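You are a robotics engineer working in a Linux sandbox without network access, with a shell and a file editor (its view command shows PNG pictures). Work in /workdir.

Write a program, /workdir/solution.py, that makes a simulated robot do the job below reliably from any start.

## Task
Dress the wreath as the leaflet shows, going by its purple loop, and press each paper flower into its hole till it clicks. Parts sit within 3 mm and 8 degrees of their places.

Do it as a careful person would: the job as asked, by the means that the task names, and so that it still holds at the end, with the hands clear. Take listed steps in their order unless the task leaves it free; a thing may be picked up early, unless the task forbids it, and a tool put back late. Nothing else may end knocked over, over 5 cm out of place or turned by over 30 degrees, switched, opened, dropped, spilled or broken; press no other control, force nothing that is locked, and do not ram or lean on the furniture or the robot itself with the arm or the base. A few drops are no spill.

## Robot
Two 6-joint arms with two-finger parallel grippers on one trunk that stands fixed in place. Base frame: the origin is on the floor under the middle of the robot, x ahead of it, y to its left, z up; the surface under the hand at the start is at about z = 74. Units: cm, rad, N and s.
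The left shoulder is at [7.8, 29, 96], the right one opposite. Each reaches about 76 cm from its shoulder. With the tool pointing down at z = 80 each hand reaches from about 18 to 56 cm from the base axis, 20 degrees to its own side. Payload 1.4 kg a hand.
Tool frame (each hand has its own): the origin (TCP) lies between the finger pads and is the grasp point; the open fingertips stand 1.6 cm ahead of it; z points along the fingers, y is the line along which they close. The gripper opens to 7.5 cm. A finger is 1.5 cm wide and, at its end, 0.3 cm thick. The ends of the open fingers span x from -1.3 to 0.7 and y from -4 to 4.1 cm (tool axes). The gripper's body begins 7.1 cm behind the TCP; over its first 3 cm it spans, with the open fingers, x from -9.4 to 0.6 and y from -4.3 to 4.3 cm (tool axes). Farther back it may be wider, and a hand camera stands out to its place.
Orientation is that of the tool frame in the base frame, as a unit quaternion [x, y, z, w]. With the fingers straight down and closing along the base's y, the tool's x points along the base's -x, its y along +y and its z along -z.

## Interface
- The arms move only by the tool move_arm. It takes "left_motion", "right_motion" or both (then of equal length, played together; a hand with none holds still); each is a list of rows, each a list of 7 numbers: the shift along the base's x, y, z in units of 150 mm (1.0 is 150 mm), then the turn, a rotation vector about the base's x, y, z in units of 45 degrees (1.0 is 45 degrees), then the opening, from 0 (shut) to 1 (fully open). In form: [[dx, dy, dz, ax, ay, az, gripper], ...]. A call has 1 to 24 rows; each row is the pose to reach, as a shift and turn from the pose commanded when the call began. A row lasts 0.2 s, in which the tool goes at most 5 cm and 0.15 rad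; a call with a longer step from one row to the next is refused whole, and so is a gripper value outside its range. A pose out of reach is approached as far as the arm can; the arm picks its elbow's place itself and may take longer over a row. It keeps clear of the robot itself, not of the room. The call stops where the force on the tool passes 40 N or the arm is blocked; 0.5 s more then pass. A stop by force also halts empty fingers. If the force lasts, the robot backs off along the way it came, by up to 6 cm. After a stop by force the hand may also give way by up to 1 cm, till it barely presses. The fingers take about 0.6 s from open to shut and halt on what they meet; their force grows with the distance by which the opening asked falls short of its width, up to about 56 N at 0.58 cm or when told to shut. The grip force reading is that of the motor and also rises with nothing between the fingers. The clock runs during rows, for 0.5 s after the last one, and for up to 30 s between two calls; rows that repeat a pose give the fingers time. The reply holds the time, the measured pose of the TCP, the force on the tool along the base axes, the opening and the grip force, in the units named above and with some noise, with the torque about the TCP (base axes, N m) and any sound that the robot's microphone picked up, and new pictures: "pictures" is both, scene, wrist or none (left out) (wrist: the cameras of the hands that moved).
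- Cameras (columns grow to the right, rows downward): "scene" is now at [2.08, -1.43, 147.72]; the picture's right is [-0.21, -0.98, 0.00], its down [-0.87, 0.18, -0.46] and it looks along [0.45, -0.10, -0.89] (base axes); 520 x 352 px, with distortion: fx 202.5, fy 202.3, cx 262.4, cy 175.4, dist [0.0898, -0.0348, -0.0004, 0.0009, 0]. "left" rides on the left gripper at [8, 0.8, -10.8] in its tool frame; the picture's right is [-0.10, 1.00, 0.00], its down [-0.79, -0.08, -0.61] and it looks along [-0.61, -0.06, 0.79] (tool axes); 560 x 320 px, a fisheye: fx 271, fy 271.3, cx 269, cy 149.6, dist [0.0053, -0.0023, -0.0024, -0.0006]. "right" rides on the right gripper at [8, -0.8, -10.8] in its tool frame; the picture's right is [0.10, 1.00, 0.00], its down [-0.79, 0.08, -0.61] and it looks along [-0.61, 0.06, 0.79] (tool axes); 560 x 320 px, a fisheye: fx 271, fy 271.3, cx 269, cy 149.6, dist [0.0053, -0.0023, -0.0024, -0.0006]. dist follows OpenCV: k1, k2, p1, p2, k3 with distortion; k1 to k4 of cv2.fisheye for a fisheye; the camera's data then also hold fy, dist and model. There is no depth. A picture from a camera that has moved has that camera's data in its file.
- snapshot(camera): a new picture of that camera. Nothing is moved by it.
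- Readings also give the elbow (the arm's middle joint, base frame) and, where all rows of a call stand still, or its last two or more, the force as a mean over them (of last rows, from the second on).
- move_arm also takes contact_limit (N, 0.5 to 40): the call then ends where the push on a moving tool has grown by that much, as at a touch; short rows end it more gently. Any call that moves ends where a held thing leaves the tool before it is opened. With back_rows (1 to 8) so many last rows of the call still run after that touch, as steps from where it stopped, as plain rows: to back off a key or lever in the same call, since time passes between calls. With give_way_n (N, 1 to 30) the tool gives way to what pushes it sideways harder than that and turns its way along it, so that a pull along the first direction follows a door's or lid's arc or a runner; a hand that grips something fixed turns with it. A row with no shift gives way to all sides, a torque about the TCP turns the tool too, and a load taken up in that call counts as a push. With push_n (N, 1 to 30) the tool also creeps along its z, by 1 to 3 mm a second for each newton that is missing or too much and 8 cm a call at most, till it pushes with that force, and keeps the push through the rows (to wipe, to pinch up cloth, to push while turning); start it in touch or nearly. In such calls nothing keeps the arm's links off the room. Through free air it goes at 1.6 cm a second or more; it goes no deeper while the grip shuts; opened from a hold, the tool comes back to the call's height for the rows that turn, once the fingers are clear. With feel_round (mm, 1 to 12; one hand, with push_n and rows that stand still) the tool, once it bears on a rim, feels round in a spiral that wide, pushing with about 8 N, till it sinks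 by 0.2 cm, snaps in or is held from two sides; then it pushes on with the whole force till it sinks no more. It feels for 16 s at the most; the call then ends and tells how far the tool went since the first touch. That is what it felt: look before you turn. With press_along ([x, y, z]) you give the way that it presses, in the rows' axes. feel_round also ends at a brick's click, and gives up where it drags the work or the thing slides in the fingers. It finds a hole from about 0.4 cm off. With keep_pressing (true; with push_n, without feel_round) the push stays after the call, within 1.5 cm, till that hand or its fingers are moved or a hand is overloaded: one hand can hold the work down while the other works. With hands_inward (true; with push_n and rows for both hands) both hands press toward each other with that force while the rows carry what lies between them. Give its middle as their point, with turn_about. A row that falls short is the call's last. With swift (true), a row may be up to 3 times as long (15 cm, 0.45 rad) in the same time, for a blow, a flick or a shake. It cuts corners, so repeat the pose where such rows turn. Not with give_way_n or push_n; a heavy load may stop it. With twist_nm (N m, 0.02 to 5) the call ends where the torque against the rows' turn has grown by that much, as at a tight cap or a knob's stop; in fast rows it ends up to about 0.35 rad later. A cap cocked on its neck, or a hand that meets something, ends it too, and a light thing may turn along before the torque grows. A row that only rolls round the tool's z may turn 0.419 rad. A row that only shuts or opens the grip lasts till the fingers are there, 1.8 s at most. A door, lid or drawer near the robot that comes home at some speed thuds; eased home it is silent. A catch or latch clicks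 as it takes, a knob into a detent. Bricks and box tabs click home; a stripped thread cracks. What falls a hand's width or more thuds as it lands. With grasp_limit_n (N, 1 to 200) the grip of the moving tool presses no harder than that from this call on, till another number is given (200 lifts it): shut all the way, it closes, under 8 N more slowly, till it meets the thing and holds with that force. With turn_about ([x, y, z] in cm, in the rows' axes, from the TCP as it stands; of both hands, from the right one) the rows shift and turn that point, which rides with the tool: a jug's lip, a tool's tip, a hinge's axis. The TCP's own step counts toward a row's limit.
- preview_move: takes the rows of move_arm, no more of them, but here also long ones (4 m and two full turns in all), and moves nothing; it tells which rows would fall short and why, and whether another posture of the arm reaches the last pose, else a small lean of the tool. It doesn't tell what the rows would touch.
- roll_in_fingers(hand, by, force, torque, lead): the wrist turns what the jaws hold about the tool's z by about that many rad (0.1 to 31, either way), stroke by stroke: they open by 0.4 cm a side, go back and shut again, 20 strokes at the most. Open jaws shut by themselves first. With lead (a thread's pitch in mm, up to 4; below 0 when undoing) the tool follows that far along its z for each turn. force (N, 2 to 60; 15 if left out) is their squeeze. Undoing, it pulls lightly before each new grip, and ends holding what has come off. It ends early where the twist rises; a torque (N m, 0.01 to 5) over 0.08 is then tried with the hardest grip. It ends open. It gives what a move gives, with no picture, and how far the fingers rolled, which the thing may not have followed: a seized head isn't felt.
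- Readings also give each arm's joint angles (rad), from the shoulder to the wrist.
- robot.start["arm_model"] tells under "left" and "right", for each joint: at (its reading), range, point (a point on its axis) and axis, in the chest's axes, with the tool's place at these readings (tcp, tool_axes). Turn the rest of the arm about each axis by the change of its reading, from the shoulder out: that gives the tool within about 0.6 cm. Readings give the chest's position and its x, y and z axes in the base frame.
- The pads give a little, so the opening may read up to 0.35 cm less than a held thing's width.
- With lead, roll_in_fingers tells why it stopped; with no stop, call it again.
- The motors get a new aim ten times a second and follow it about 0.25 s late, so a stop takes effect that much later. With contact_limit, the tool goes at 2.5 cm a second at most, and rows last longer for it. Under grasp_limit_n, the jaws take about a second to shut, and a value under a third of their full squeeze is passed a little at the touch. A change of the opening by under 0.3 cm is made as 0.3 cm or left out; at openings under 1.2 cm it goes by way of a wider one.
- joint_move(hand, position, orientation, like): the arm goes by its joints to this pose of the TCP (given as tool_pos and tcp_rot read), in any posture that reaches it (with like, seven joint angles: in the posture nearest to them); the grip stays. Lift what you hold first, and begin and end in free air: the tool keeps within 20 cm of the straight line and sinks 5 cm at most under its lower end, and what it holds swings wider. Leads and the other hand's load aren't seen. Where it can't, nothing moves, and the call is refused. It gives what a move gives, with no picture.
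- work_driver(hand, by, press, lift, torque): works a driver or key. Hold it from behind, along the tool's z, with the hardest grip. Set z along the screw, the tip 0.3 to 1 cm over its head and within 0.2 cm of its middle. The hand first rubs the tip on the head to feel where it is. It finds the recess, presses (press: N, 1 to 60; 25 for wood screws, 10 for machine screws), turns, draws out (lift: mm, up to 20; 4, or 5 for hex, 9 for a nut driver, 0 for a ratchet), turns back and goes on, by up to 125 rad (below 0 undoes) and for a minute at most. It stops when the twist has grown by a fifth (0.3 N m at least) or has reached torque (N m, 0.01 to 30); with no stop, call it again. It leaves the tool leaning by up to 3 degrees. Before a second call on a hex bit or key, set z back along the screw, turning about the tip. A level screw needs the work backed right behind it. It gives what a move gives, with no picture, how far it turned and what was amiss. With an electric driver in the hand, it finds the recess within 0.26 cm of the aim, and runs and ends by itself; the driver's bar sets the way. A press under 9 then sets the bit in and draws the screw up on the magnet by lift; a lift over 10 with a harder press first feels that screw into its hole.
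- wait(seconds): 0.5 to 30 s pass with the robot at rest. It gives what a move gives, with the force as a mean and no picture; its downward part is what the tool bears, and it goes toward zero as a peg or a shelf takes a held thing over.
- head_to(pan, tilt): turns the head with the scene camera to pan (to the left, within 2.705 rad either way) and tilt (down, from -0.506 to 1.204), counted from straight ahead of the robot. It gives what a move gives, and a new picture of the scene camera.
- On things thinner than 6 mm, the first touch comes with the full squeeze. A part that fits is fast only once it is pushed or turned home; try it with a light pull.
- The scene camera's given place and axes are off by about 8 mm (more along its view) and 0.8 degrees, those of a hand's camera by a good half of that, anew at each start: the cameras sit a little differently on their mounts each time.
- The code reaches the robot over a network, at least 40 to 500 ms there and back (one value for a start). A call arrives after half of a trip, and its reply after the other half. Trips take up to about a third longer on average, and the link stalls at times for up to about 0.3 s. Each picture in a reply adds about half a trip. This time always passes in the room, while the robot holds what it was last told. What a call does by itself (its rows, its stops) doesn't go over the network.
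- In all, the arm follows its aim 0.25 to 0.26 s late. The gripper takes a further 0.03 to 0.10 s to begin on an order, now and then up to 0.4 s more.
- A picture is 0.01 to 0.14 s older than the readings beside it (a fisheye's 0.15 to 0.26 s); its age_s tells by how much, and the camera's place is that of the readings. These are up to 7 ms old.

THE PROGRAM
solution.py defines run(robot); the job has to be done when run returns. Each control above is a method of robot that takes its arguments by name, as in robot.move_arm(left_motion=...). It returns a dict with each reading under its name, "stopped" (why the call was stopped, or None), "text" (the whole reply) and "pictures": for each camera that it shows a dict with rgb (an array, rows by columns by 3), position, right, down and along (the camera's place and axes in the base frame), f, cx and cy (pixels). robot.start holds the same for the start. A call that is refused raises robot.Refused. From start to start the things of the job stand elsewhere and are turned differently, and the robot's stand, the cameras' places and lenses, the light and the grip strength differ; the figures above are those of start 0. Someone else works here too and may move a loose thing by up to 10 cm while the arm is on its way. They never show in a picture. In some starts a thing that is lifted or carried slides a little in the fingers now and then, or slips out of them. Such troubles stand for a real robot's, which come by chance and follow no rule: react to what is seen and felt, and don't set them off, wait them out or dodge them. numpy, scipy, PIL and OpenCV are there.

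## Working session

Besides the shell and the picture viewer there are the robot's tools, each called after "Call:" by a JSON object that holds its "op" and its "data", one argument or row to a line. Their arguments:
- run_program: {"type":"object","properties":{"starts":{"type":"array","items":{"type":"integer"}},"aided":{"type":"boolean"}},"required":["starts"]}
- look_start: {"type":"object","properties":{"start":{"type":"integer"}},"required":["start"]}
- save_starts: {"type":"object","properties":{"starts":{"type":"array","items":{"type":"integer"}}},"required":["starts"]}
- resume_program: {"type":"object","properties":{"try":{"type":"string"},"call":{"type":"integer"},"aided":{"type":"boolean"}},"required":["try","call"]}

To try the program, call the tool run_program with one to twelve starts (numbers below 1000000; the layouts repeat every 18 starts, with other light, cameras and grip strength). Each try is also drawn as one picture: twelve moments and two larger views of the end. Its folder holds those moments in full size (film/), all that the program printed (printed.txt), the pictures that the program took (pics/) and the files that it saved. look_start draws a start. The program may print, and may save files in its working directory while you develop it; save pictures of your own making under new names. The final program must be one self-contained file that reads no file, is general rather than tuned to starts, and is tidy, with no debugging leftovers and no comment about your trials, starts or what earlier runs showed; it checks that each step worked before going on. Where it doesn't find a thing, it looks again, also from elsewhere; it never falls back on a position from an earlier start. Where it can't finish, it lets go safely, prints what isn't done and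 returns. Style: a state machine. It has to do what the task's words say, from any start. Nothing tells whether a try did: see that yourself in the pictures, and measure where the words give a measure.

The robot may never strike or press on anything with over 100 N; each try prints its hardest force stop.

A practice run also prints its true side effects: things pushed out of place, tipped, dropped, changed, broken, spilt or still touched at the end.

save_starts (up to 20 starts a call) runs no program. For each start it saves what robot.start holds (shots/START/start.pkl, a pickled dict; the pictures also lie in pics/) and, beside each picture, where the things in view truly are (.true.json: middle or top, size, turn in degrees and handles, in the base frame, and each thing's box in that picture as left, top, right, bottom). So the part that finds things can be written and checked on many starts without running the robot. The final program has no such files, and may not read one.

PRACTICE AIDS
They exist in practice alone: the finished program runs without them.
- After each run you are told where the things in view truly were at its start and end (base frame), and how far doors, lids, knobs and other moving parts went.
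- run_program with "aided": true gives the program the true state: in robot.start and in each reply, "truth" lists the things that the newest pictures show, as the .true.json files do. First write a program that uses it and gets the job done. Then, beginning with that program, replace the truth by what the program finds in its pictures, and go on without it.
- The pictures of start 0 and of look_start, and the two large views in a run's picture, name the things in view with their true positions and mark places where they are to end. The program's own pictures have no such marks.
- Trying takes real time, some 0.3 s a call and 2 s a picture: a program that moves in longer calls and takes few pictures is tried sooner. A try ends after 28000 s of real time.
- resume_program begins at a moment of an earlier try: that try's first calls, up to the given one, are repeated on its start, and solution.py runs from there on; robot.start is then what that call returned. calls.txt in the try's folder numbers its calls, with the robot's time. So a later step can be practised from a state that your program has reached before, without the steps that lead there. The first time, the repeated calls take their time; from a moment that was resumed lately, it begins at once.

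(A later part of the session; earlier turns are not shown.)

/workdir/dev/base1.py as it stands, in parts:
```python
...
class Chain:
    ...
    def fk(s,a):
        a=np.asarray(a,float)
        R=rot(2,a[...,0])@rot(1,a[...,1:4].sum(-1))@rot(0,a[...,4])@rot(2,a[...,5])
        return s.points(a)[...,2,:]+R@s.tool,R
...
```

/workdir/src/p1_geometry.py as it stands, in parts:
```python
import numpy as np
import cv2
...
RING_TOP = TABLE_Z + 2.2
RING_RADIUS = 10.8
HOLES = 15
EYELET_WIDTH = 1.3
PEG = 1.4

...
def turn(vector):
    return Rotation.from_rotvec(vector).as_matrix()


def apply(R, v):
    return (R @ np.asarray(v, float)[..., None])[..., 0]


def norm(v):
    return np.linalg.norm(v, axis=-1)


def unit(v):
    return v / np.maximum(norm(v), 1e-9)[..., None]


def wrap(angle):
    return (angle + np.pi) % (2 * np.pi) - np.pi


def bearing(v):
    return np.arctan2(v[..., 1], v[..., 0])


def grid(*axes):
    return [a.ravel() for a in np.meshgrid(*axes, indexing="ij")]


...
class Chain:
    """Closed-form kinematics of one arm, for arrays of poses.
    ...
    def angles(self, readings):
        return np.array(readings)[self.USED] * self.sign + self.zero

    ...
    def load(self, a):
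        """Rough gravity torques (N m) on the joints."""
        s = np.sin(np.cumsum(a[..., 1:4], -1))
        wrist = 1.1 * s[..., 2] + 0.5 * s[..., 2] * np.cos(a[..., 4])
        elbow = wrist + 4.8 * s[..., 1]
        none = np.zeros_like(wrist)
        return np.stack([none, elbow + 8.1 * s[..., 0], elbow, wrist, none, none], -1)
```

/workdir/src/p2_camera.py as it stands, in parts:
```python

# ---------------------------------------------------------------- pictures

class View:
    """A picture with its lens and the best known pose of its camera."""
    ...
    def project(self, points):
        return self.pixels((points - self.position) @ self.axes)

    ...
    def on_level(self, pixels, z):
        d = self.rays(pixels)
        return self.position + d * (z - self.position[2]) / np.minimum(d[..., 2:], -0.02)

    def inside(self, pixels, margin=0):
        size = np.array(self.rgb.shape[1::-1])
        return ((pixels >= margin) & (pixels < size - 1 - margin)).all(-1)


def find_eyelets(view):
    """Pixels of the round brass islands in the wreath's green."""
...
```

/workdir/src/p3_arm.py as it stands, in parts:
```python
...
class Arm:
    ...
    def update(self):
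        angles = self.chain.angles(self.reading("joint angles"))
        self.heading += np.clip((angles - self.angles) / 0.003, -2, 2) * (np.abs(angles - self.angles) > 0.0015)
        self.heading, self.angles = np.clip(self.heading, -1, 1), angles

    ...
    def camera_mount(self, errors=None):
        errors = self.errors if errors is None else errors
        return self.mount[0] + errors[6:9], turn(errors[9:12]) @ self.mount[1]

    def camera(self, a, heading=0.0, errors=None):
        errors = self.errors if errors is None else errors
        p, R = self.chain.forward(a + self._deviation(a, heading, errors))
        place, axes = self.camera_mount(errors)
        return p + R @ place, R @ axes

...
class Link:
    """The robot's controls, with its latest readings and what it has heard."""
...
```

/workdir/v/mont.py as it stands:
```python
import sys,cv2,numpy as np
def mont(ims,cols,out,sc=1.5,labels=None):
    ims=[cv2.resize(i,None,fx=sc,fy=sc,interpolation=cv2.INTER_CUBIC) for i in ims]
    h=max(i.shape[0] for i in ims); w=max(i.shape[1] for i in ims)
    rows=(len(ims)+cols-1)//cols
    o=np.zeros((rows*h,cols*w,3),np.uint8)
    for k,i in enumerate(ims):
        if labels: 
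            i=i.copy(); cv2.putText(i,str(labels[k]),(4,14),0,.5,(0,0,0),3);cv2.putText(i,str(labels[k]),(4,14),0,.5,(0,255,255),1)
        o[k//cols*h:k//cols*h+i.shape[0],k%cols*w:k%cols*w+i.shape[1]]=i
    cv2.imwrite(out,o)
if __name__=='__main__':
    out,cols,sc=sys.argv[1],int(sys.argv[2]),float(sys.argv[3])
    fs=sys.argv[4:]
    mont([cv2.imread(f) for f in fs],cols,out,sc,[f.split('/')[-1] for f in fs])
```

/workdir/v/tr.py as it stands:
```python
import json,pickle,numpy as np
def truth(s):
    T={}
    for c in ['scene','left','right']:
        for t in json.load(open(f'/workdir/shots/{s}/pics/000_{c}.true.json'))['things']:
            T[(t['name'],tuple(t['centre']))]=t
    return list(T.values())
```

View /workdir/v/a.png

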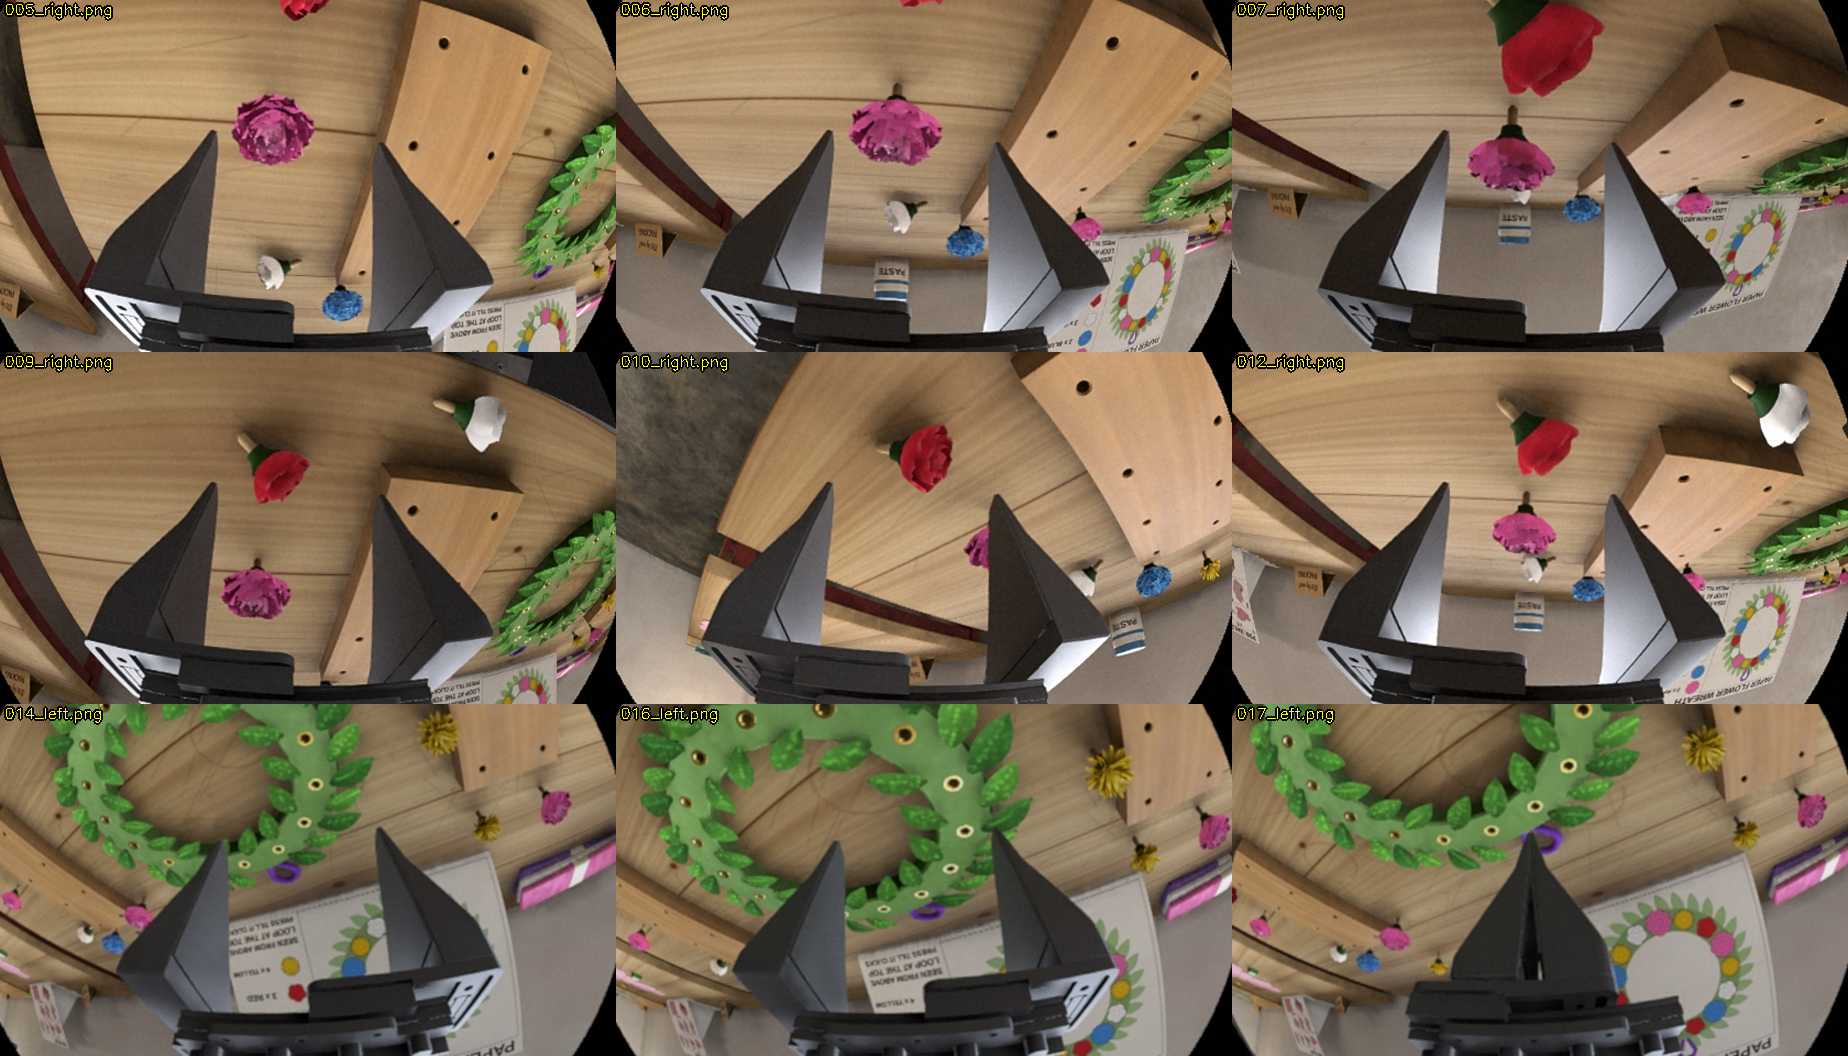

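```bash
cd /workdir; cat > v/an9.py <<'E'
# joint stiffness from force readings
for f in ['base1']: exec(open(f'/workdir/dev/{f}.py').read())
import glob
for run in sorted(glob.glob('runs/006*')):
    L=pickle.load(open(run+'/log.pkl','rb')); K={h:Chain(L[0][2],h) for h in('left','right')}
    for h in K:
        T=[];Q=[]
        for n,k,r,c in L[1:]:
            if n!='move_arm' or h+'_motion' not in k: continue
            a=K[h].angles(r[h+'_joint angles']); p,R=K[h].fk(a); p2,R2=K[h].fk(a+1e-5*np.eye(6))
            Jv=(p2-p)/1e-5/100; Jw=Rot.from_matrix(R2@R.T).as_rotvec()/1e-5
            T.append(Jv@r[h+'_wrist_force']+Jw@r[h+'_wrist_torque']); Q.append(a-c[h])
        T=np.array(T);Q=np.array(Q)
        print(run,h,np.array([np.polyfit(Q[:,j],T[:,j],1)[0] for j in range(6)]),np.array([np.corrcoef(Q[:,j],T[:,j])[0,1] for j in range(6)]),T.std(0))
E
python3 v/an9.py
```

```text
runs/006_start12 left [ 43.72 -26.66 130.9  -91.89  -3.23  10.01] [ 0.69 -0.67  0.95 -0.73 -0.36  0.76] [0.43 1.01 2.53 1.88 0.14 0.19]
runs/006_start12 right [  39.23  -42.52  140.68 -112.31   -0.57   15.97] [ 0.55 -0.88  0.88 -0.82 -0.08  0.7 ] [0.41 1.23 2.79 2.26 0.12 0.3 ]
runs/006_start13 left [ 43.17 -27.87 132.86 -81.96  -4.18   8.84] [ 0.66 -0.82  0.97 -0.8  -0.4   0.53] [0.46 0.78 2.36 1.67 0.15 0.22]
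runs/006_start13 right [  38.24  -41.7   147.96 -141.79   -1.21   11.86] [ 0.57 -0.85  0.95 -0.81 -0.18  0.62] [0.47 1.39 3.09 2.5  0.11 0.27]
runs/006_start3 left [ 41.47 -31.25 124.47 -83.37  -3.39   4.82] [ 0.7  -0.77  0.91 -0.71 -0.35  0.38] [0.46 0.92 2.45 1.8  0.14 0.19]
runs/006_start3 right [  34.88  -38.39  132.9  -101.86   -1.14    9.95] [ 0.49 -0.8   0.8  -0.64 -0.16  0.49] [0.44 1.34 2.87 2.44 0.12 0.24]
runs/006_start5 left [  37.92  -31.57  138.89 -103.64   -4.94    9.79] [ 0.67 -0.69  0.89 -0.77 -0.33  0.73] [0.5  1.21 2.64 2.13 0.17 0.23]
runs/006_start5 right [ 37.23 -29.15 126.62 -90.31  -0.94  12.16] [ 0.52 -0.77  0.93 -0.81 -0.12  0.69] [0.37 0.96 2.52 1.9  0.11 0.25]
```

```bash
cd /workdir; cat > src/p4_wreath.py <<'E'


# ---------------------------------------------------------------- wreath and calibration

PITCH = 2 * np.pi / HOLES


def hole_places(ring):
    """The holes, clockwise from the loop, of a ring given as x, y and the loop's bearing."""
    a = ring[2] - PITCH * (np.arange(HOLES) + 0.5)
    return np.c_[ring[0] + RING_RADIUS * np.cos(a), ring[1] + RING_RADIUS * np.sin(a), np.full(HOLES, RING_TOP)]


def number_eyelets(view, loop):
    """Pixels and numbers of the eyelets in a view of most of the ring, wherever that lies."""
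    pixels = find_eyelets(view)
    if len(pixels) < 7:
        return None
    P = view.on_level(pixels, RING_TOP)[:, :2]
    trios = P[np.array(list(itertools.combinations(range(len(P)), 3)))]
    chords = trios[:, 1:] - trios[:, :1]
    centres = trios[:, 0] + apply(np.linalg.pinv(chords), (chords ** 2).sum(-1) / 2)
    radii = norm(centres - trios[:, 0])
    misses = np.abs(norm(P - centres[:, None]) - radii[:, None])
    best = np.argmin(np.minimum(misses, 0.7).sum(1) + 99 * (np.abs(radii / RING_RADIUS - 1) > 0.2))
    near = misses[best] < 0.9
    pixels, steps = pixels[near], (loop - bearing(P[near] - centres[best])) / PITCH - 0.5
    phase = np.angle(np.exp(2j * np.pi * steps).sum()) / (2 * np.pi)
    numbers = np.round(steps - phase).astype(int) % HOLES
    ring = np.r_[centres[best], loop - phase * PITCH]
    while len(numbers) >= 7:
        holes = hole_places(ring)[numbers] - view.position
        fit = least_squares(lambda x: (view.pixels((holes - x[:3]) @ turn(x[3:]) @ view.axes) - pixels).ravel(),
                            np.zeros(6), loss="soft_l1", f_scale=0.5)
        errors = norm(fit.fun.reshape(-1, 2))
        if errors.max() < 0.8:
            return pixels, numbers, ring
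        pixels, numbers = np.delete(pixels, errors.argmax(), 0), np.delete(numbers, errors.argmax())
    return None


def find_fingertips(views):
    """Pixels of the two open fingertips: what stays grey while the background changes."""
    arm, view, zoom = views[0].arm, views[0], 4
    place, axes = arm.mount
    stack = np.array([v.rgb for v in views], np.float32)
    warmth = np.median((stack.max(-1) - stack[..., 2]) / (stack.max(-1) + 10), 0)
    tips = []
    for tip in FINGERTIPS:
        guess = view.pixels((tip - place) @ axes)
        back = unit(view.pixels((tip - [0, 0, 1.5] - place) @ axes) - guess)
        x, y = (guess - 36).astype(int)
        crop = cv2.resize(warmth[y:y + 90, x:x + 72], None, fx=zoom, fy=zoom, interpolation=cv2.INTER_CUBIC)
        _, labels, stats, _ = cv2.connectedComponentsWithStats((crop < np.percentile(crop, [5, 60]).mean()).astype(np.uint8))
        finger = (np.argwhere(labels == 1 + stats[1:, 4].argmax())[:, ::-1] - 1.5) / zoom + [x, y]
        depth = finger @ back
        end = np.sort(depth)[8]
        middle = finger[depth < end + 4].mean(0)
        tips.append(middle + back * (end - middle @ back))
    return np.array(tips)


def fit_arm(arm, sights, tips=None):
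    """Fit an arm's errors to sights of the ring: (view, pixels, numbers, ring as first seen).

    The ring may have been moved once between two of them. Gives its last pose and the misfit in pixels."""
    count = len(arm.SPREAD)

    def misses(x, moved_at):
        errors, out = x[:count] * arm.SPREAD, []
        for i, (view, pixels, numbers, _) in enumerate(sights):
            position, axes = arm.camera(view.angles, view.heading, errors)
            ring = x[count:count + 3] + (x[count + 3:] if i < moved_at else 0)
            miss = view.pixels((hole_places(ring)[numbers] - position) @ axes) - pixels
            out.append((miss - 0.8 * miss.mean(0)).ravel() / 0.3)
        if tips is not None:
            place, axes = arm.camera_mount(errors)
            out.append((sights[0][0].pixels((FINGERTIPS - place) @ axes) - tips).ravel() / 1.5)
        return np.concatenate(out + [x[:count], x[count + 3:] * [0.1, 0.1, 10]])

    def fit(moved_at):
        start = np.r_[arm.errors / arm.SPREAD, sights[-1][3], 0, 0, 0]
        return least_squares(misses, start, args=(moved_at,), max_nfev=15)

    best = fit(0)
    if np.mean(best.fun ** 2) > 1.5:
        best = min([best] + [fit(i) for i in range(1, len(sights))], key=lambda f: f.cost + 30 * f.x[-3:].any())
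    arm.errors = best.x[:count] * arm.SPREAD
    return best.x[count:count + 3], np.sqrt(np.mean(best.fun ** 2))
E
sed -i 's/^import numpy as np/import itertools\n\nimport numpy as np/; s/^PEG = 1.4/PEG = 1.4\nFINGERTIPS = np.array([[0.3, -3.9, 1.65], [0.3, 3.9, 1.65]])  # in the tool frame, fully open/' src/p1_geometry.py
cat > v/load.py <<'E'
import glob,pickle,sys,warnings
for f in sorted(glob.glob('/workdir/src/p*.py')): exec(compile(open(f).read(),f,'exec'))
np.set_printoptions(suppress=True,linewidth=220,precision=2)
sys.path.insert(0,'/workdir/v')
from mont import mont
class R0: pass
def replay(run):
    "yields (index,name,kwargs,reply,link)"
    L=pickle.load(open(run+'/log.pkl','rb')); r0=R0(); r0.start=L[0][2]; link=Link(r0)
    for i,e in enumerate(L):
        r=e[2]
        if 'clock' in r:
            link.state=r
            for a in link.arms.values(): a.update()
        yield i,e[0],e[1],r,link
E
cat > v/an10.py <<'E'
exec(open('/workdir/v/load.py').read())
import time
for run in sorted(glob.glob('runs/006*')):
    S={'left':[],'right':[]}
    for i,n,k,r,link in replay(run):
        for h,p in r.get('pictures',{}).items():
            W=[t for t in r['truth'] if 'leafy' in t['name']]
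            if i and h!='scene' and W: S[h].append((View(p,link.arms[h]),W[0]))
    for h in S:
        arm=link.arms[h]; ok=[]
        for v,W in S[h][:22]:
            m=number_eyelets(v,np.radians(W['yaw']+90+90))
            if m: ok.append((v,*m,W))
        for sub,test in((ok[:7],ok[7:]),(ok[7:14],ok[:7]+ok[14:])):
            arm.errors[:]=0; t=time.time()
            tips=find_fingertips([s[0] for s in sub])
            ring,q=fit_arm(arm,[s[:4] for s in sub],tips); W=sub[-1][4]
            e=[]
            for v,px,nu,_,W2 in test:
                v.place(); e.append((v.on_level(px,RING_TOP)-hole_places(ring+[*np.subtract(W2['centre'],W['centre'])[:2],0])[nu]).mean(0)[:2])
            print(run[5:],h,len(ok),'q %.2f'%q,'dring',ring[:2]-W['centre'][:2],round(np.degrees(wrap(ring[2]-np.radians(W['yaw']+180))),2),'test rms',np.sqrt((np.array(e)**2).sum(1).mean()).round(2),np.degrees(arm.errors[:6]),arm.errors[6:9],'%.1fs'%(time.time()-t))
E
python3 v/an10.py
```

```text
006_start12 left 21 q 0.67 dring [-0.87 -0.61] 5.08 test rms 0.2 [-0.   -0.35  0.12 -1.07  1.71  2.03] [-0.7  -0.41 -0.08] 0.4s
006_start12 left 21 q 0.74 dring [-1.01 -0.44] 4.92 test rms 0.3 [-0.   -0.93  0.77 -1.24  1.45  2.13] [-0.7  -0.31 -0.06] 0.3s
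006_start12 right 22 q 0.75 dring [-0.12  0.43] 6.5 test rms 0.19 [-0.    0.14 -1.19 -1.28 -1.17 -0.91] [ 0.94  0.23 -0.98] 0.4s
006_start12 right 22 q 0.60 dring [-0.18  0.2 ] 6.17 test rms 0.23 [ 0.   -0.22 -0.29 -1.79 -0.9  -0.4 ] [ 0.94  0.2  -1.02] 0.3s
006_start13 left 21 q 0.85 dring [-2.05 -0.39] 5.35 test rms 0.18 [-0.   -0.34  0.61  1.54  0.98  0.2 ] [0.05 0.26 0.5 ] 0.2s
006_start13 left 21 q 0.78 dring [-1.9  -0.24] 6.44 test rms 0.27 [-0.   -0.52  1.08  1.06  0.55 -0.76] [0.1  0.32 0.51] 0.2sTraceback (most recent call last):
  File "/workdir/v/an10.py", line 16, in <module>
    tips=find_fingertips([s[0] for s in sub])
  File "/workdir/src/p4_wreath.py", line 44, in find_fingertips
    arm, view, zoom = views[0].arm, views[0], 4
                      ~~~~~^^^
IndexError: list index out of range
```

```bash
cd /workdir; sed -i "s/W\['yaw'\]+90+90/W['yaw']+90/; s/W\['yaw'\]+180/W['yaw']+90/; s/            arm.errors\[:\]=0; t=time.time()/            if len(sub)<5: print(run,h,'few',len(ok)); continue\n            arm.errors[:]=0; t=time.time()/" v/an10.py; python3 v/an10.py
```

```text
006_start12 left 21 q 0.67 dring [-0.87 -0.61] -0.92 test rms 0.2 [-0.   -0.35  0.12 -1.07  1.71  2.03] [-0.7  -0.41 -0.08] 0.4s
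006_start12 left 21 q 0.74 dring [-1.01 -0.44] -1.08 test rms 0.3 [ 0.   -0.93  0.77 -1.24  1.45  2.13] [-0.7  -0.31 -0.06] 0.4s
006_start12 right 22 q 0.75 dring [-0.12  0.43] 0.5 test rms 0.19 [-0.    0.14 -1.19 -1.28 -1.17 -0.91] [ 0.94  0.23 -0.98] 0.2s
006_start12 right 22 q 0.60 dring [-0.18  0.2 ] 0.17 test rms 0.23 [ 0.   -0.22 -0.29 -1.79 -0.9  -0.4 ] [ 0.94  0.2  -1.02] 0.2s
006_start13 left 21 q 0.85 dring [-2.05 -0.39] -0.65 test rms 0.18 [-0.   -0.34  0.61  1.54  0.98  0.2 ] [0.05 0.26 0.5 ] 0.3s
006_start13 left 21 q 0.78 dring [-1.9  -0.24] 0.44 test rms 0.27 [-0.   -0.52  1.08  1.06  0.55 -0.76] [0.1  0.32 0.51] 0.2s
runs/006_start13 right few 0
runs/006_start13 right few 0
006_start3 left 22 q 0.82 dring [-1.66  0.34] 0.07 test rms 0.21 [ 0.   -0.44  0.7   1.02 -1.67  0.33] [ 0.07 -0.5   0.11] 0.3s
006_start3 left 22 q 0.81 dring [-1.61  0.46] 1.12 test rms 0.17 [ 0.   -1.09  1.32  0.75 -1.84 -0.6 ] [ 0.01 -0.49  0.29] 0.3s
006_start3 right 22 q 0.70 dring [-1.02 -0.98] 0.19 test rms 0.29 [ 0.   -0.36  0.43  0.03  2.66 -1.75] [ 0.42 -0.04 -0.82] 1.2s
006_start3 right 22 q 0.57 dring [-0.79 -0.84] -0.53 test rms 0.21 [ 0.   -0.33  0.36  0.09  2.72 -0.65] [ 0.44  0.01 -0.66] 0.3s
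006_start5 left 22 q 0.57 dring [-0.9  -0.03] 0.05 test rms 0.13 [ 0.   -0.11 -0.29  0.63 -1.31 -3.12] [ 0.49 -0.09 -0.33] 0.2s
006_start5 left 22 q 0.55 dring [-0.9   0.04] 0.12 test rms 0.16 [-0.   -0.46 -0.07  0.6  -1.45 -3.2 ] [ 0.47 -0.06 -0.24] 0.2s
006_start5 right 22 q 0.57 dring [ 1.6  -0.23] -0.16 test rms 0.16 [-0.    0.33 -1.95 -3.68  1.71  2.27] [ 0.1  -0.62 -0.25] 0.2s
006_start5 right 22 q 0.57 dring [ 1.43 -0.45] -0.39 test rms 0.13 [-0.   -0.06 -0.89 -4.35  1.8   2.59] [ 0.11 -0.66 -0.43] 0.2s
```

```bash
cd /workdir; python3 - <<'E'
import glob,cv2,sys
sys.path.insert(0,'v')
from mont import mont
ims=[];lab=[]
for s in (12,13,3,5):
    for h in ('left','right'):
        f=sorted(glob.glob(f'runs/006_start{s}/pics/*_{h}.png'))
        ims.append(cv2.imread(f[4]));lab.append(f'{s} {h}')
mont(ims,3,'v/a.png',1.1,lab)
E
```

```text
(no output)
```

View /workdir/v/a.png

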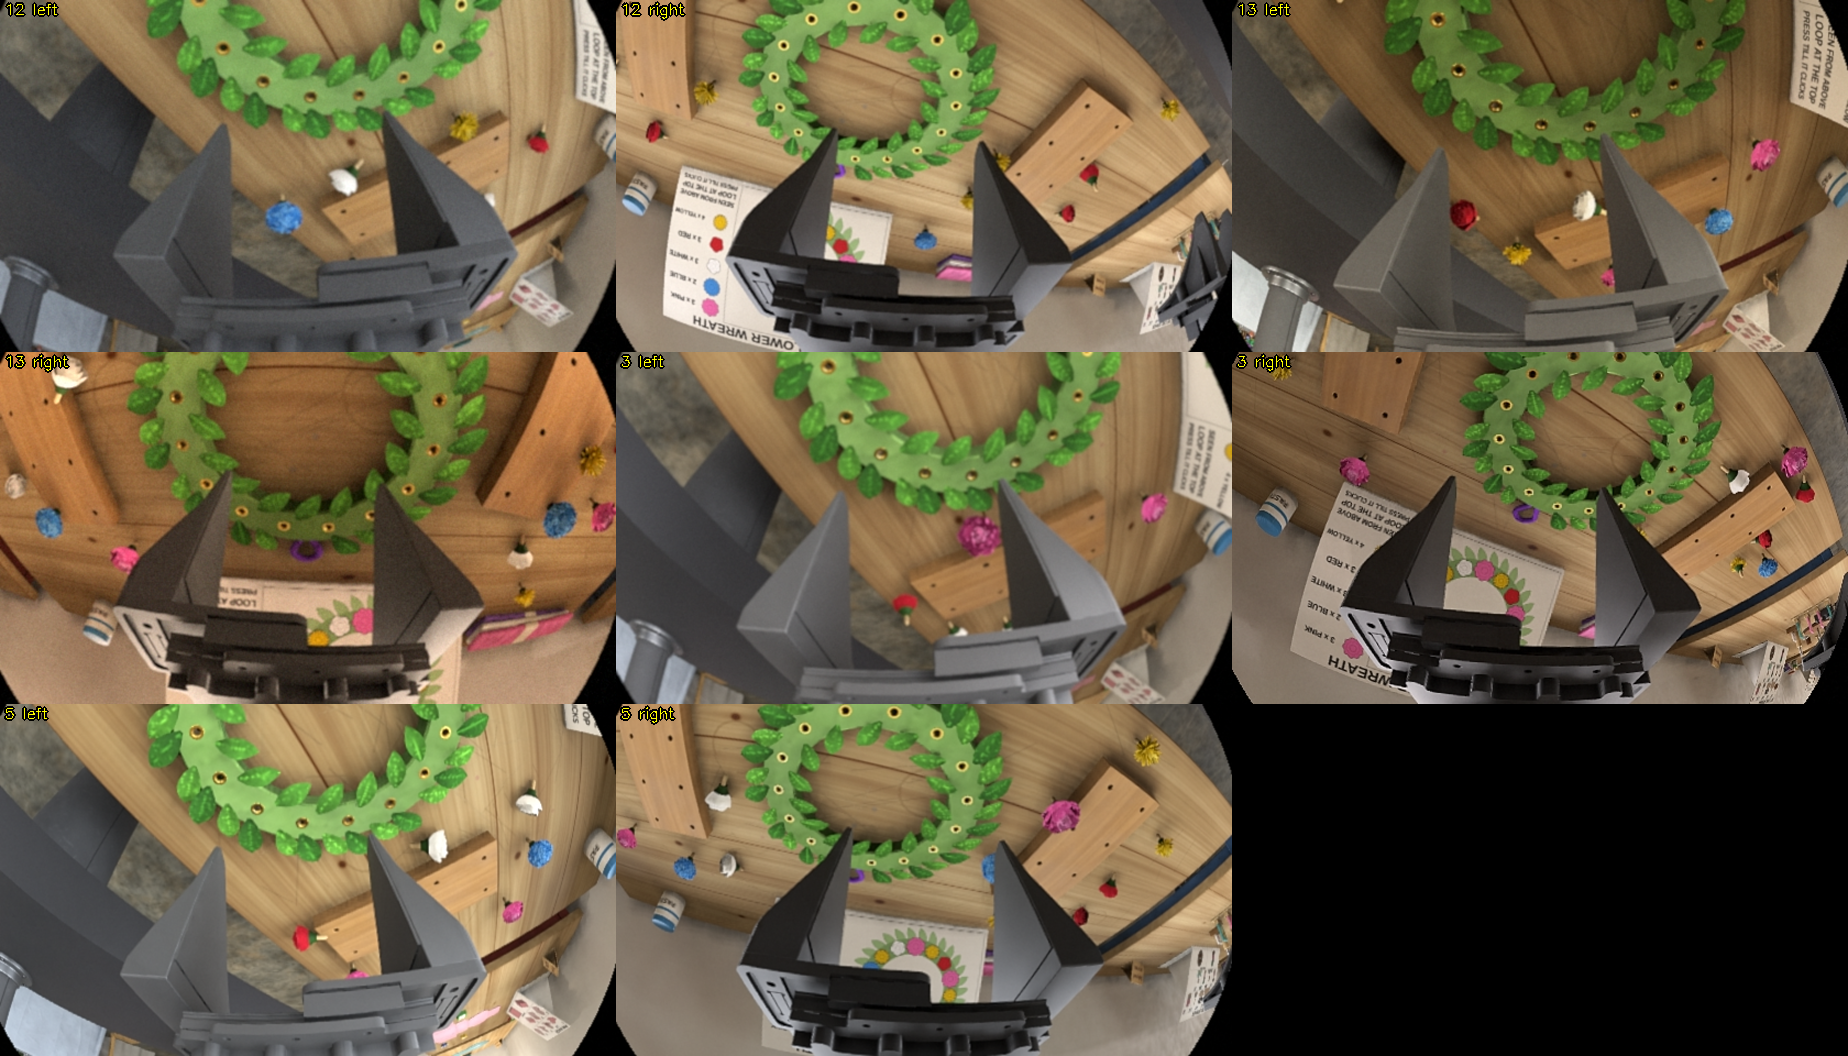

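```bash
cd /workdir; cat > v/an11.py <<'E'
exec(open('/workdir/v/load.py').read())
from tr import truth
for s in list(range(20))+[1000,54321]:
    st=pickle.load(open(f'shots/{s}/start.pkl','rb')); T=truth(s); out=f'{s:5d}'
    for c in('scene','left','right'):
        v=View(st['pictures'][c]); im=v.rgb.astype(float)
        x,y=grid(np.arange(22,60,.5),np.arange(-50,50,.5)); px=v.project(np.c_[x,y,np.full(len(x),74.)]); px=px[v.inside(px)].round().astype(int)
        P=im[px[:,1],px[:,0]]; k=(P[:,0]>P[:,1]*1.05)&(P[:,1]>P[:,2]*1.15); w=np.median(P[k],0)
        out+=f' | {c[0]} wood {w[1]:3.0f} r/g {w[0]/w[1]:.2f} b/g {w[2]/w[1]:.2f}'
        if c!='scene':
            f=np.median(im[295:315,200:350].reshape(-1,3),0); f2=np.median(np.r_[im[215:245,160:180].reshape(-1,3),im[215:245,360:380].reshape(-1,3)],0)
            out+=f' fing {f2[1]:3.0f} {f2[0]/f2[1]:.2f} {f2[2]/f2[1]:.2f}'
    print(out)
E
python3 v/an11.py
python3 - <<'E'
import glob,cv2,sys
sys.path.insert(0,'/workdir/v')
from mont import mont
S=list(range(20))
mont([cv2.imread(f'/workdir/shots/{s}/pics/000_left.png') for s in S],4,'/workdir/v/a.png',.85,S)
E
```

```text
    0 | s wood 135 r/g 1.19 b/g 0.72 | l wood 128 r/g 1.20 b/g 0.71 fing  82 0.98 1.07 | r wood 128 r/g 1.23 b/g 0.69 fing  78 1.03 1.04
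    1 | s wood 117 r/g 1.17 b/g 0.72 | l wood 129 r/g 1.19 b/g 0.71 fing 140 0.93 1.10 | r wood 126 r/g 1.20 b/g 0.70 fing 122 0.95 1.09
    2 | s wood 117 r/g 1.26 b/g 0.65 | l wood 109 r/g 1.29 b/g 0.64 fing 132 1.02 1.03 | r wood 112 r/g 1.29 b/g 0.66 fing  65 1.05 1.00
    3 | s wood 107 r/g 1.29 b/g 0.66 | l wood 106 r/g 1.32 b/g 0.64 fing  66 1.05 0.97 | r wood  95 r/g 1.31 b/g 0.67 fing  26 1.12 0.96
    4 | s wood 108 r/g 1.25 b/g 0.70 | l wood 107 r/g 1.23 b/g 0.67 fing 122 0.93 1.06 | r wood  88 r/g 1.27 b/g 0.72 fing  92 0.98 1.13
    5 | s wood 133 r/g 1.17 b/g 0.69 | l wood 156 r/g 1.21 b/g 0.69 fing  89 1.00 1.00 | r wood 139 r/g 1.20 b/g 0.70 fing  81 1.00 1.01
    6 | s wood 112 r/g 1.25 b/g 0.69 | l wood 127 r/g 1.21 b/g 0.71 fing 115 0.95 1.10 | r wood 117 r/g 1.22 b/g 0.72 fing  80 0.96 1.09
    7 | s wood 118 r/g 1.31 b/g 0.64 | l wood 103 r/g 1.35 b/g 0.63 fing  74 1.09 0.97 | r wood 112 r/g 1.31 b/g 0.65 fing  74 1.05 0.98
    8 | s wood  98 r/g 1.31 b/g 0.68 | l wood 102 r/g 1.30 b/g 0.70 fing  76 0.97 1.09 | r wood 103 r/g 1.20 b/g 0.74 fing  52 0.93 1.10
    9 | s wood 132 r/g 1.22 b/g 0.67 | l wood 155 r/g 1.22 b/g 0.69 fing 109 1.00 1.02 | r wood 126 r/g 1.30 b/g 0.65 fing  86 1.05 0.97
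   10 | s wood 120 r/g 1.27 b/g 0.69 | l wood 116 r/g 1.26 b/g 0.66 fing  66 1.03 0.98 | r wood 114 r/g 1.25 b/g 0.68 fing  66 0.98 0.85
   11 | s wood 116 r/g 1.27 b/g 0.66 | l wood 116 r/g 1.28 b/g 0.66 fing  75 1.04 0.97 | r wood 124 r/g 1.31 b/g 0.67 fing  91 1.07 0.99
   12 | s wood 129 r/g 1.22 b/g 0.70 | l wood 145 r/g 1.21 b/g 0.70 fing  76 1.01 1.03 | r wood 140 r/g 1.24 b/g 0.69 fing  53 1.04 1.00
   13 | s wood 107 r/g 1.34 b/g 0.62 | l wood  98 r/g 1.34 b/g 0.60 fing  98 1.06 0.90 | r wood 105 r/g 1.45 b/g 0.58 fing  76 1.16 0.86
   14 | s wood 102 r/g 1.26 b/g 0.69 | l wood 109 r/g 1.24 b/g 0.67 fing 118 0.97 1.07 | r wood 107 r/g 1.22 b/g 0.68 fing 118 0.96 1.09
   15 | s wood 145 r/g 1.14 b/g 0.72 | l wood 132 r/g 1.20 b/g 0.70 fing  78 1.00 1.06 | r wood 133 r/g 1.23 b/g 0.70 fing  48 1.04 1.00
   16 | s wood 148 r/g 1.24 b/g 0.64 | l wood 137 r/g 1.23 b/g 0.65 fing  82 1.01 0.96 | r wood 141 r/g 1.21 b/g 0.66 fing  68 1.00 0.97
   17 | s wood 110 r/g 1.30 b/g 0.65 | l wood  91 r/g 1.30 b/g 0.63 fing  86 0.99 0.94 | r wood 103 r/g 1.25 b/g 0.64 fing  76 0.99 0.94
   18 | s wood 118 r/g 1.19 b/g 0.64 | l wood 111 r/g 1.34 b/g 0.60 fing  86 1.06 0.93 | r wood 118 r/g 1.25 b/g 0.63 fing  67 1.00 0.96
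   19 | s wood  92 r/g 1.24 b/g 0.67 | l wood  87 r/g 1.29 b/g 0.66 fing  96 0.98 1.03 | r wood 104 r/g 1.26 b/g 0.66 fing  74 0.97 1.04
 1000 | s wood 121 r/g 1.30 b/g 0.60 | l wood 119 r/g 1.32 b/g 0.60 fing  84 1.05 0.93 | r wood 124 r/g 1.33 b/g 0.61 fing  82 1.06 0.94
54321 | s wood  96 r/g 1.29 b/g 0.66 | l wood  98 r/g 1.35 b/g 0.63 fing 122 0.98 1.03 | r wood  95 r/g 1.38 b/g 0.65 fing  44 1.10 0.93
```

View /workdir/v/a.png

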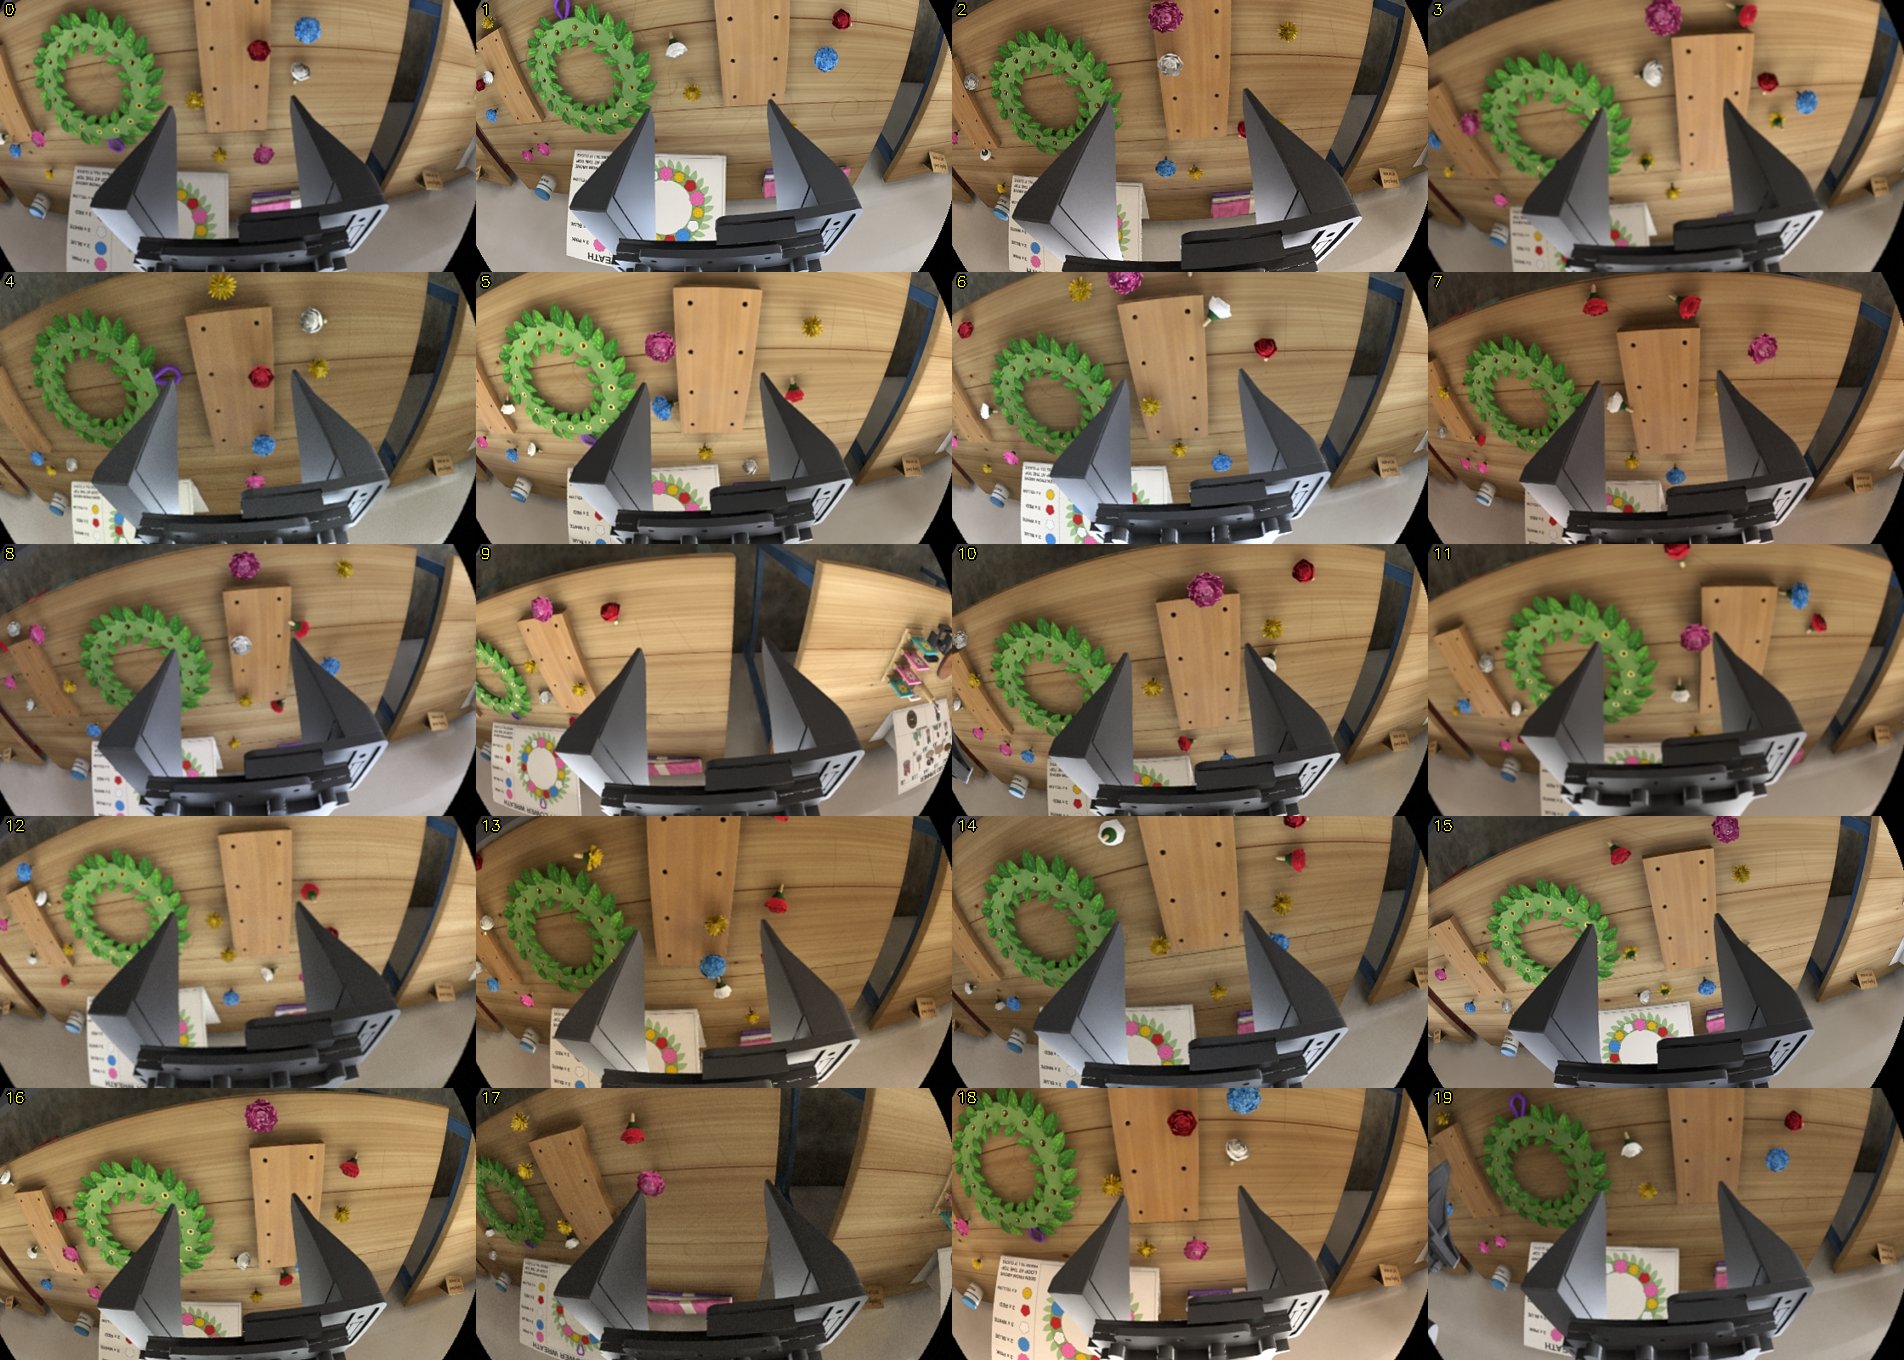

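```bash
cd /workdir; cat > v/an12.py <<'E'
exec(open('/workdir/v/load.py').read())
for run in ['runs/006_start13','runs/006_start3','runs/003_start0']:
    S={'left':[],'right':[],'scene':[]}
    for e in pickle.load(open(run+'/log.pkl','rb')):
        for h,p in (e[2] if len(e)>2 else e[-1]).get('pictures',{}).items():
            P=p['rgb'][::3,::3].reshape(-1,3).astype(float)+.5; a=P[:,0]/P[:,1]; b=P[:,2]/P[:,1]
            k=(a>1.08)&(a<1.6)&(b>.48)&(b<.8)&(P[:,1]>40)
            S[h].append([np.median(P[k,1]),np.median(a[k]),np.median(b[k]),k.mean(),np.median(P[:,1])])
    for h in S:
        if S[h]: print(run,h);print(np.array(S[h]).T[:,:20])
E
python3 v/an12.py
```

```text
runs/006_start13 left
[[103.5  106.5   89.5   80.5   83.5   87.5   83.5   88.5   78.5   89.5   83.5   85.5   70.5   79.5   77.5   89.5   85.5   77.5   86.5   81.5 ]
 [  1.34   1.3    1.35   1.34   1.35   1.35   1.34   1.33   1.35   1.35   1.34   1.33   1.35   1.35   1.33   1.35   1.34   1.35   1.34   1.33]
 [  0.59   0.63   0.59   0.59   0.58   0.57   0.59   0.6    0.58   0.59   0.59   0.6    0.57   0.58   0.6    0.58   0.61   0.58   0.6    0.58]
 [  0.59   0.13   0.43   0.38   0.4    0.36   0.34   0.29   0.3    0.43   0.38   0.31   0.29   0.42   0.37   0.47   0.34   0.39   0.45   0.28]
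 [100.5  107.5   91.5   81.5   84.5   98.5   86.5   95.5   88.5   92.5   86.5   86.5   82.5   81.5   78.5   89.5   96.5   80.5   86.5   87.5 ]]
runs/006_start13 right
[[119.5  109.5   99.5   99.5  103.5  101.5  107.5   96.5   98.5   99.5  104.5   98.5   96.5  114.5   87.5   96.5  115.5   99.5  112.5   93.5 ]
 [  1.44   1.44   1.43   1.44   1.45   1.44   1.4    1.41   1.37   1.44   1.44   1.43   1.44   1.44   1.42   1.45   1.42   1.45   1.44   1.45]
 [  0.59   0.59   0.6    0.59   0.58   0.59   0.62   0.6    0.63   0.59   0.59   0.59   0.59   0.59   0.6    0.58   0.61   0.58   0.59   0.57]
 [  0.66   0.51   0.4    0.42   0.55   0.52   0.45   0.37   0.43   0.48   0.49   0.41   0.42   0.52   0.37   0.53   0.47   0.5    0.51   0.46]
 [110.5  105.5   99.5   97.5   99.5   98.5  105.5   91.5   92.5   96.5  101.5   96.5   95.5  109.5   87.5   91.5  111.5   92.5  107.5   90.5 ]]
runs/006_start13 scene
[[ 95.5 ]
 [  1.28]
 [  0.63]
 [  0.31]
 [104.5 ]]
runs/006_start3 left
[[126.5  104.5  117.5  115.5  112.5  106.5  120.5  114.5  114.5  113.5  112.5  121.5  102.5  116.5  113.5  117.5  100.5  127.5  111.5  106.5 ]
 [  1.26   1.25   1.27   1.26   1.28   1.28   1.25   1.25   1.27   1.28   1.26   1.26   1.28   1.25   1.27   1.25   1.27   1.26   1.26   1.28]
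 [  0.68   0.71   0.68   0.68   0.66   0.66   0.68   0.67   0.67   0.67   0.67   0.67   0.66   0.68   0.67   0.7    0.66   0.68   0.67   0.66]
 [  0.55   0.17   0.43   0.4    0.32   0.33   0.35   0.28   0.24   0.44   0.4    0.28   0.38   0.32   0.48   0.33   0.39   0.41   0.26   0.29]
 [112.5  109.5  121.5  112.5  107.5  109.5  113.5  113.5  112.5  116.5  108.5  117.5  100.5  117.5  114.5  126.5   98.5  127.5  106.5  100.5 ]]
runs/006_start3 right
[[ 88.5  100.5  103.5  101.5   96.5  105.5  111.5  102.5  107.5  113.5  116.5  112.5  107.5  100.5  130.5  103.5  105.5  102.5  112.5  105.5 ]
 [  1.33   1.3    1.3    1.3    1.31   1.29   1.28   1.29   1.29   1.29   1.29   1.3    1.28   1.31   1.29   1.3    1.29   1.29   1.29   1.29]
 [  0.66   0.67   0.66   0.67   0.67   0.69   0.68   0.68   0.68   0.68   0.68   0.68   0.68   0.68   0.69   0.67   0.67   0.67   0.69   0.69]
 [  0.54   0.41   0.3    0.32   0.41   0.32   0.25   0.29   0.4    0.39   0.36   0.41   0.26   0.34   0.43   0.39   0.36   0.3    0.35   0.38]
 [ 84.5   97.5   94.5   95.5   95.5  115.5  107.5   98.5   99.5  114.5  108.5  112.5  100.5  106.5  124.5   99.5   92.5   85.5  116.5  109.5 ]]
runs/006_start3 scene
[[102.5 ]
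 [  1.27]
 [  0.68]
 [  0.24]
 [ 95.5 ]]
runs/003_start0 left
[[128.5  115.5  114.5  121.5  121.5 ]
 [  1.21   1.2    1.2    1.2    1.2 ]
 [  0.72   0.73   0.73   0.73   0.73]
 [  0.48   0.37   0.33   0.41   0.4 ]
 [118.5  112.5  113.5  118.5  117.5 ]]
runs/003_start0 right
[[126.5  147.5  137.5  141.5  139.5  115.5  111.5  134.5  137.5 ]
 [  1.25   1.24   1.24   1.24   1.23   1.25   1.26   1.25   1.24]
 [  0.7    0.71   0.71   0.71   0.73   0.73   0.69   0.73   0.72]
 [  0.56   0.58   0.58   0.63   0.51   0.31   0.61   0.45   0.43]
 [116.5  136.5  126.5  131.5  129.5  113.5  102.5  118.5  133.5 ]]
runs/003_start0 scene
[[132.5  129.5  131.5 ]
 [  1.19   1.2    1.19]
 [  0.72   0.72   0.73]
 [  0.17   0.2    0.25]
 [111.5  110.5  125.5 ]]
```

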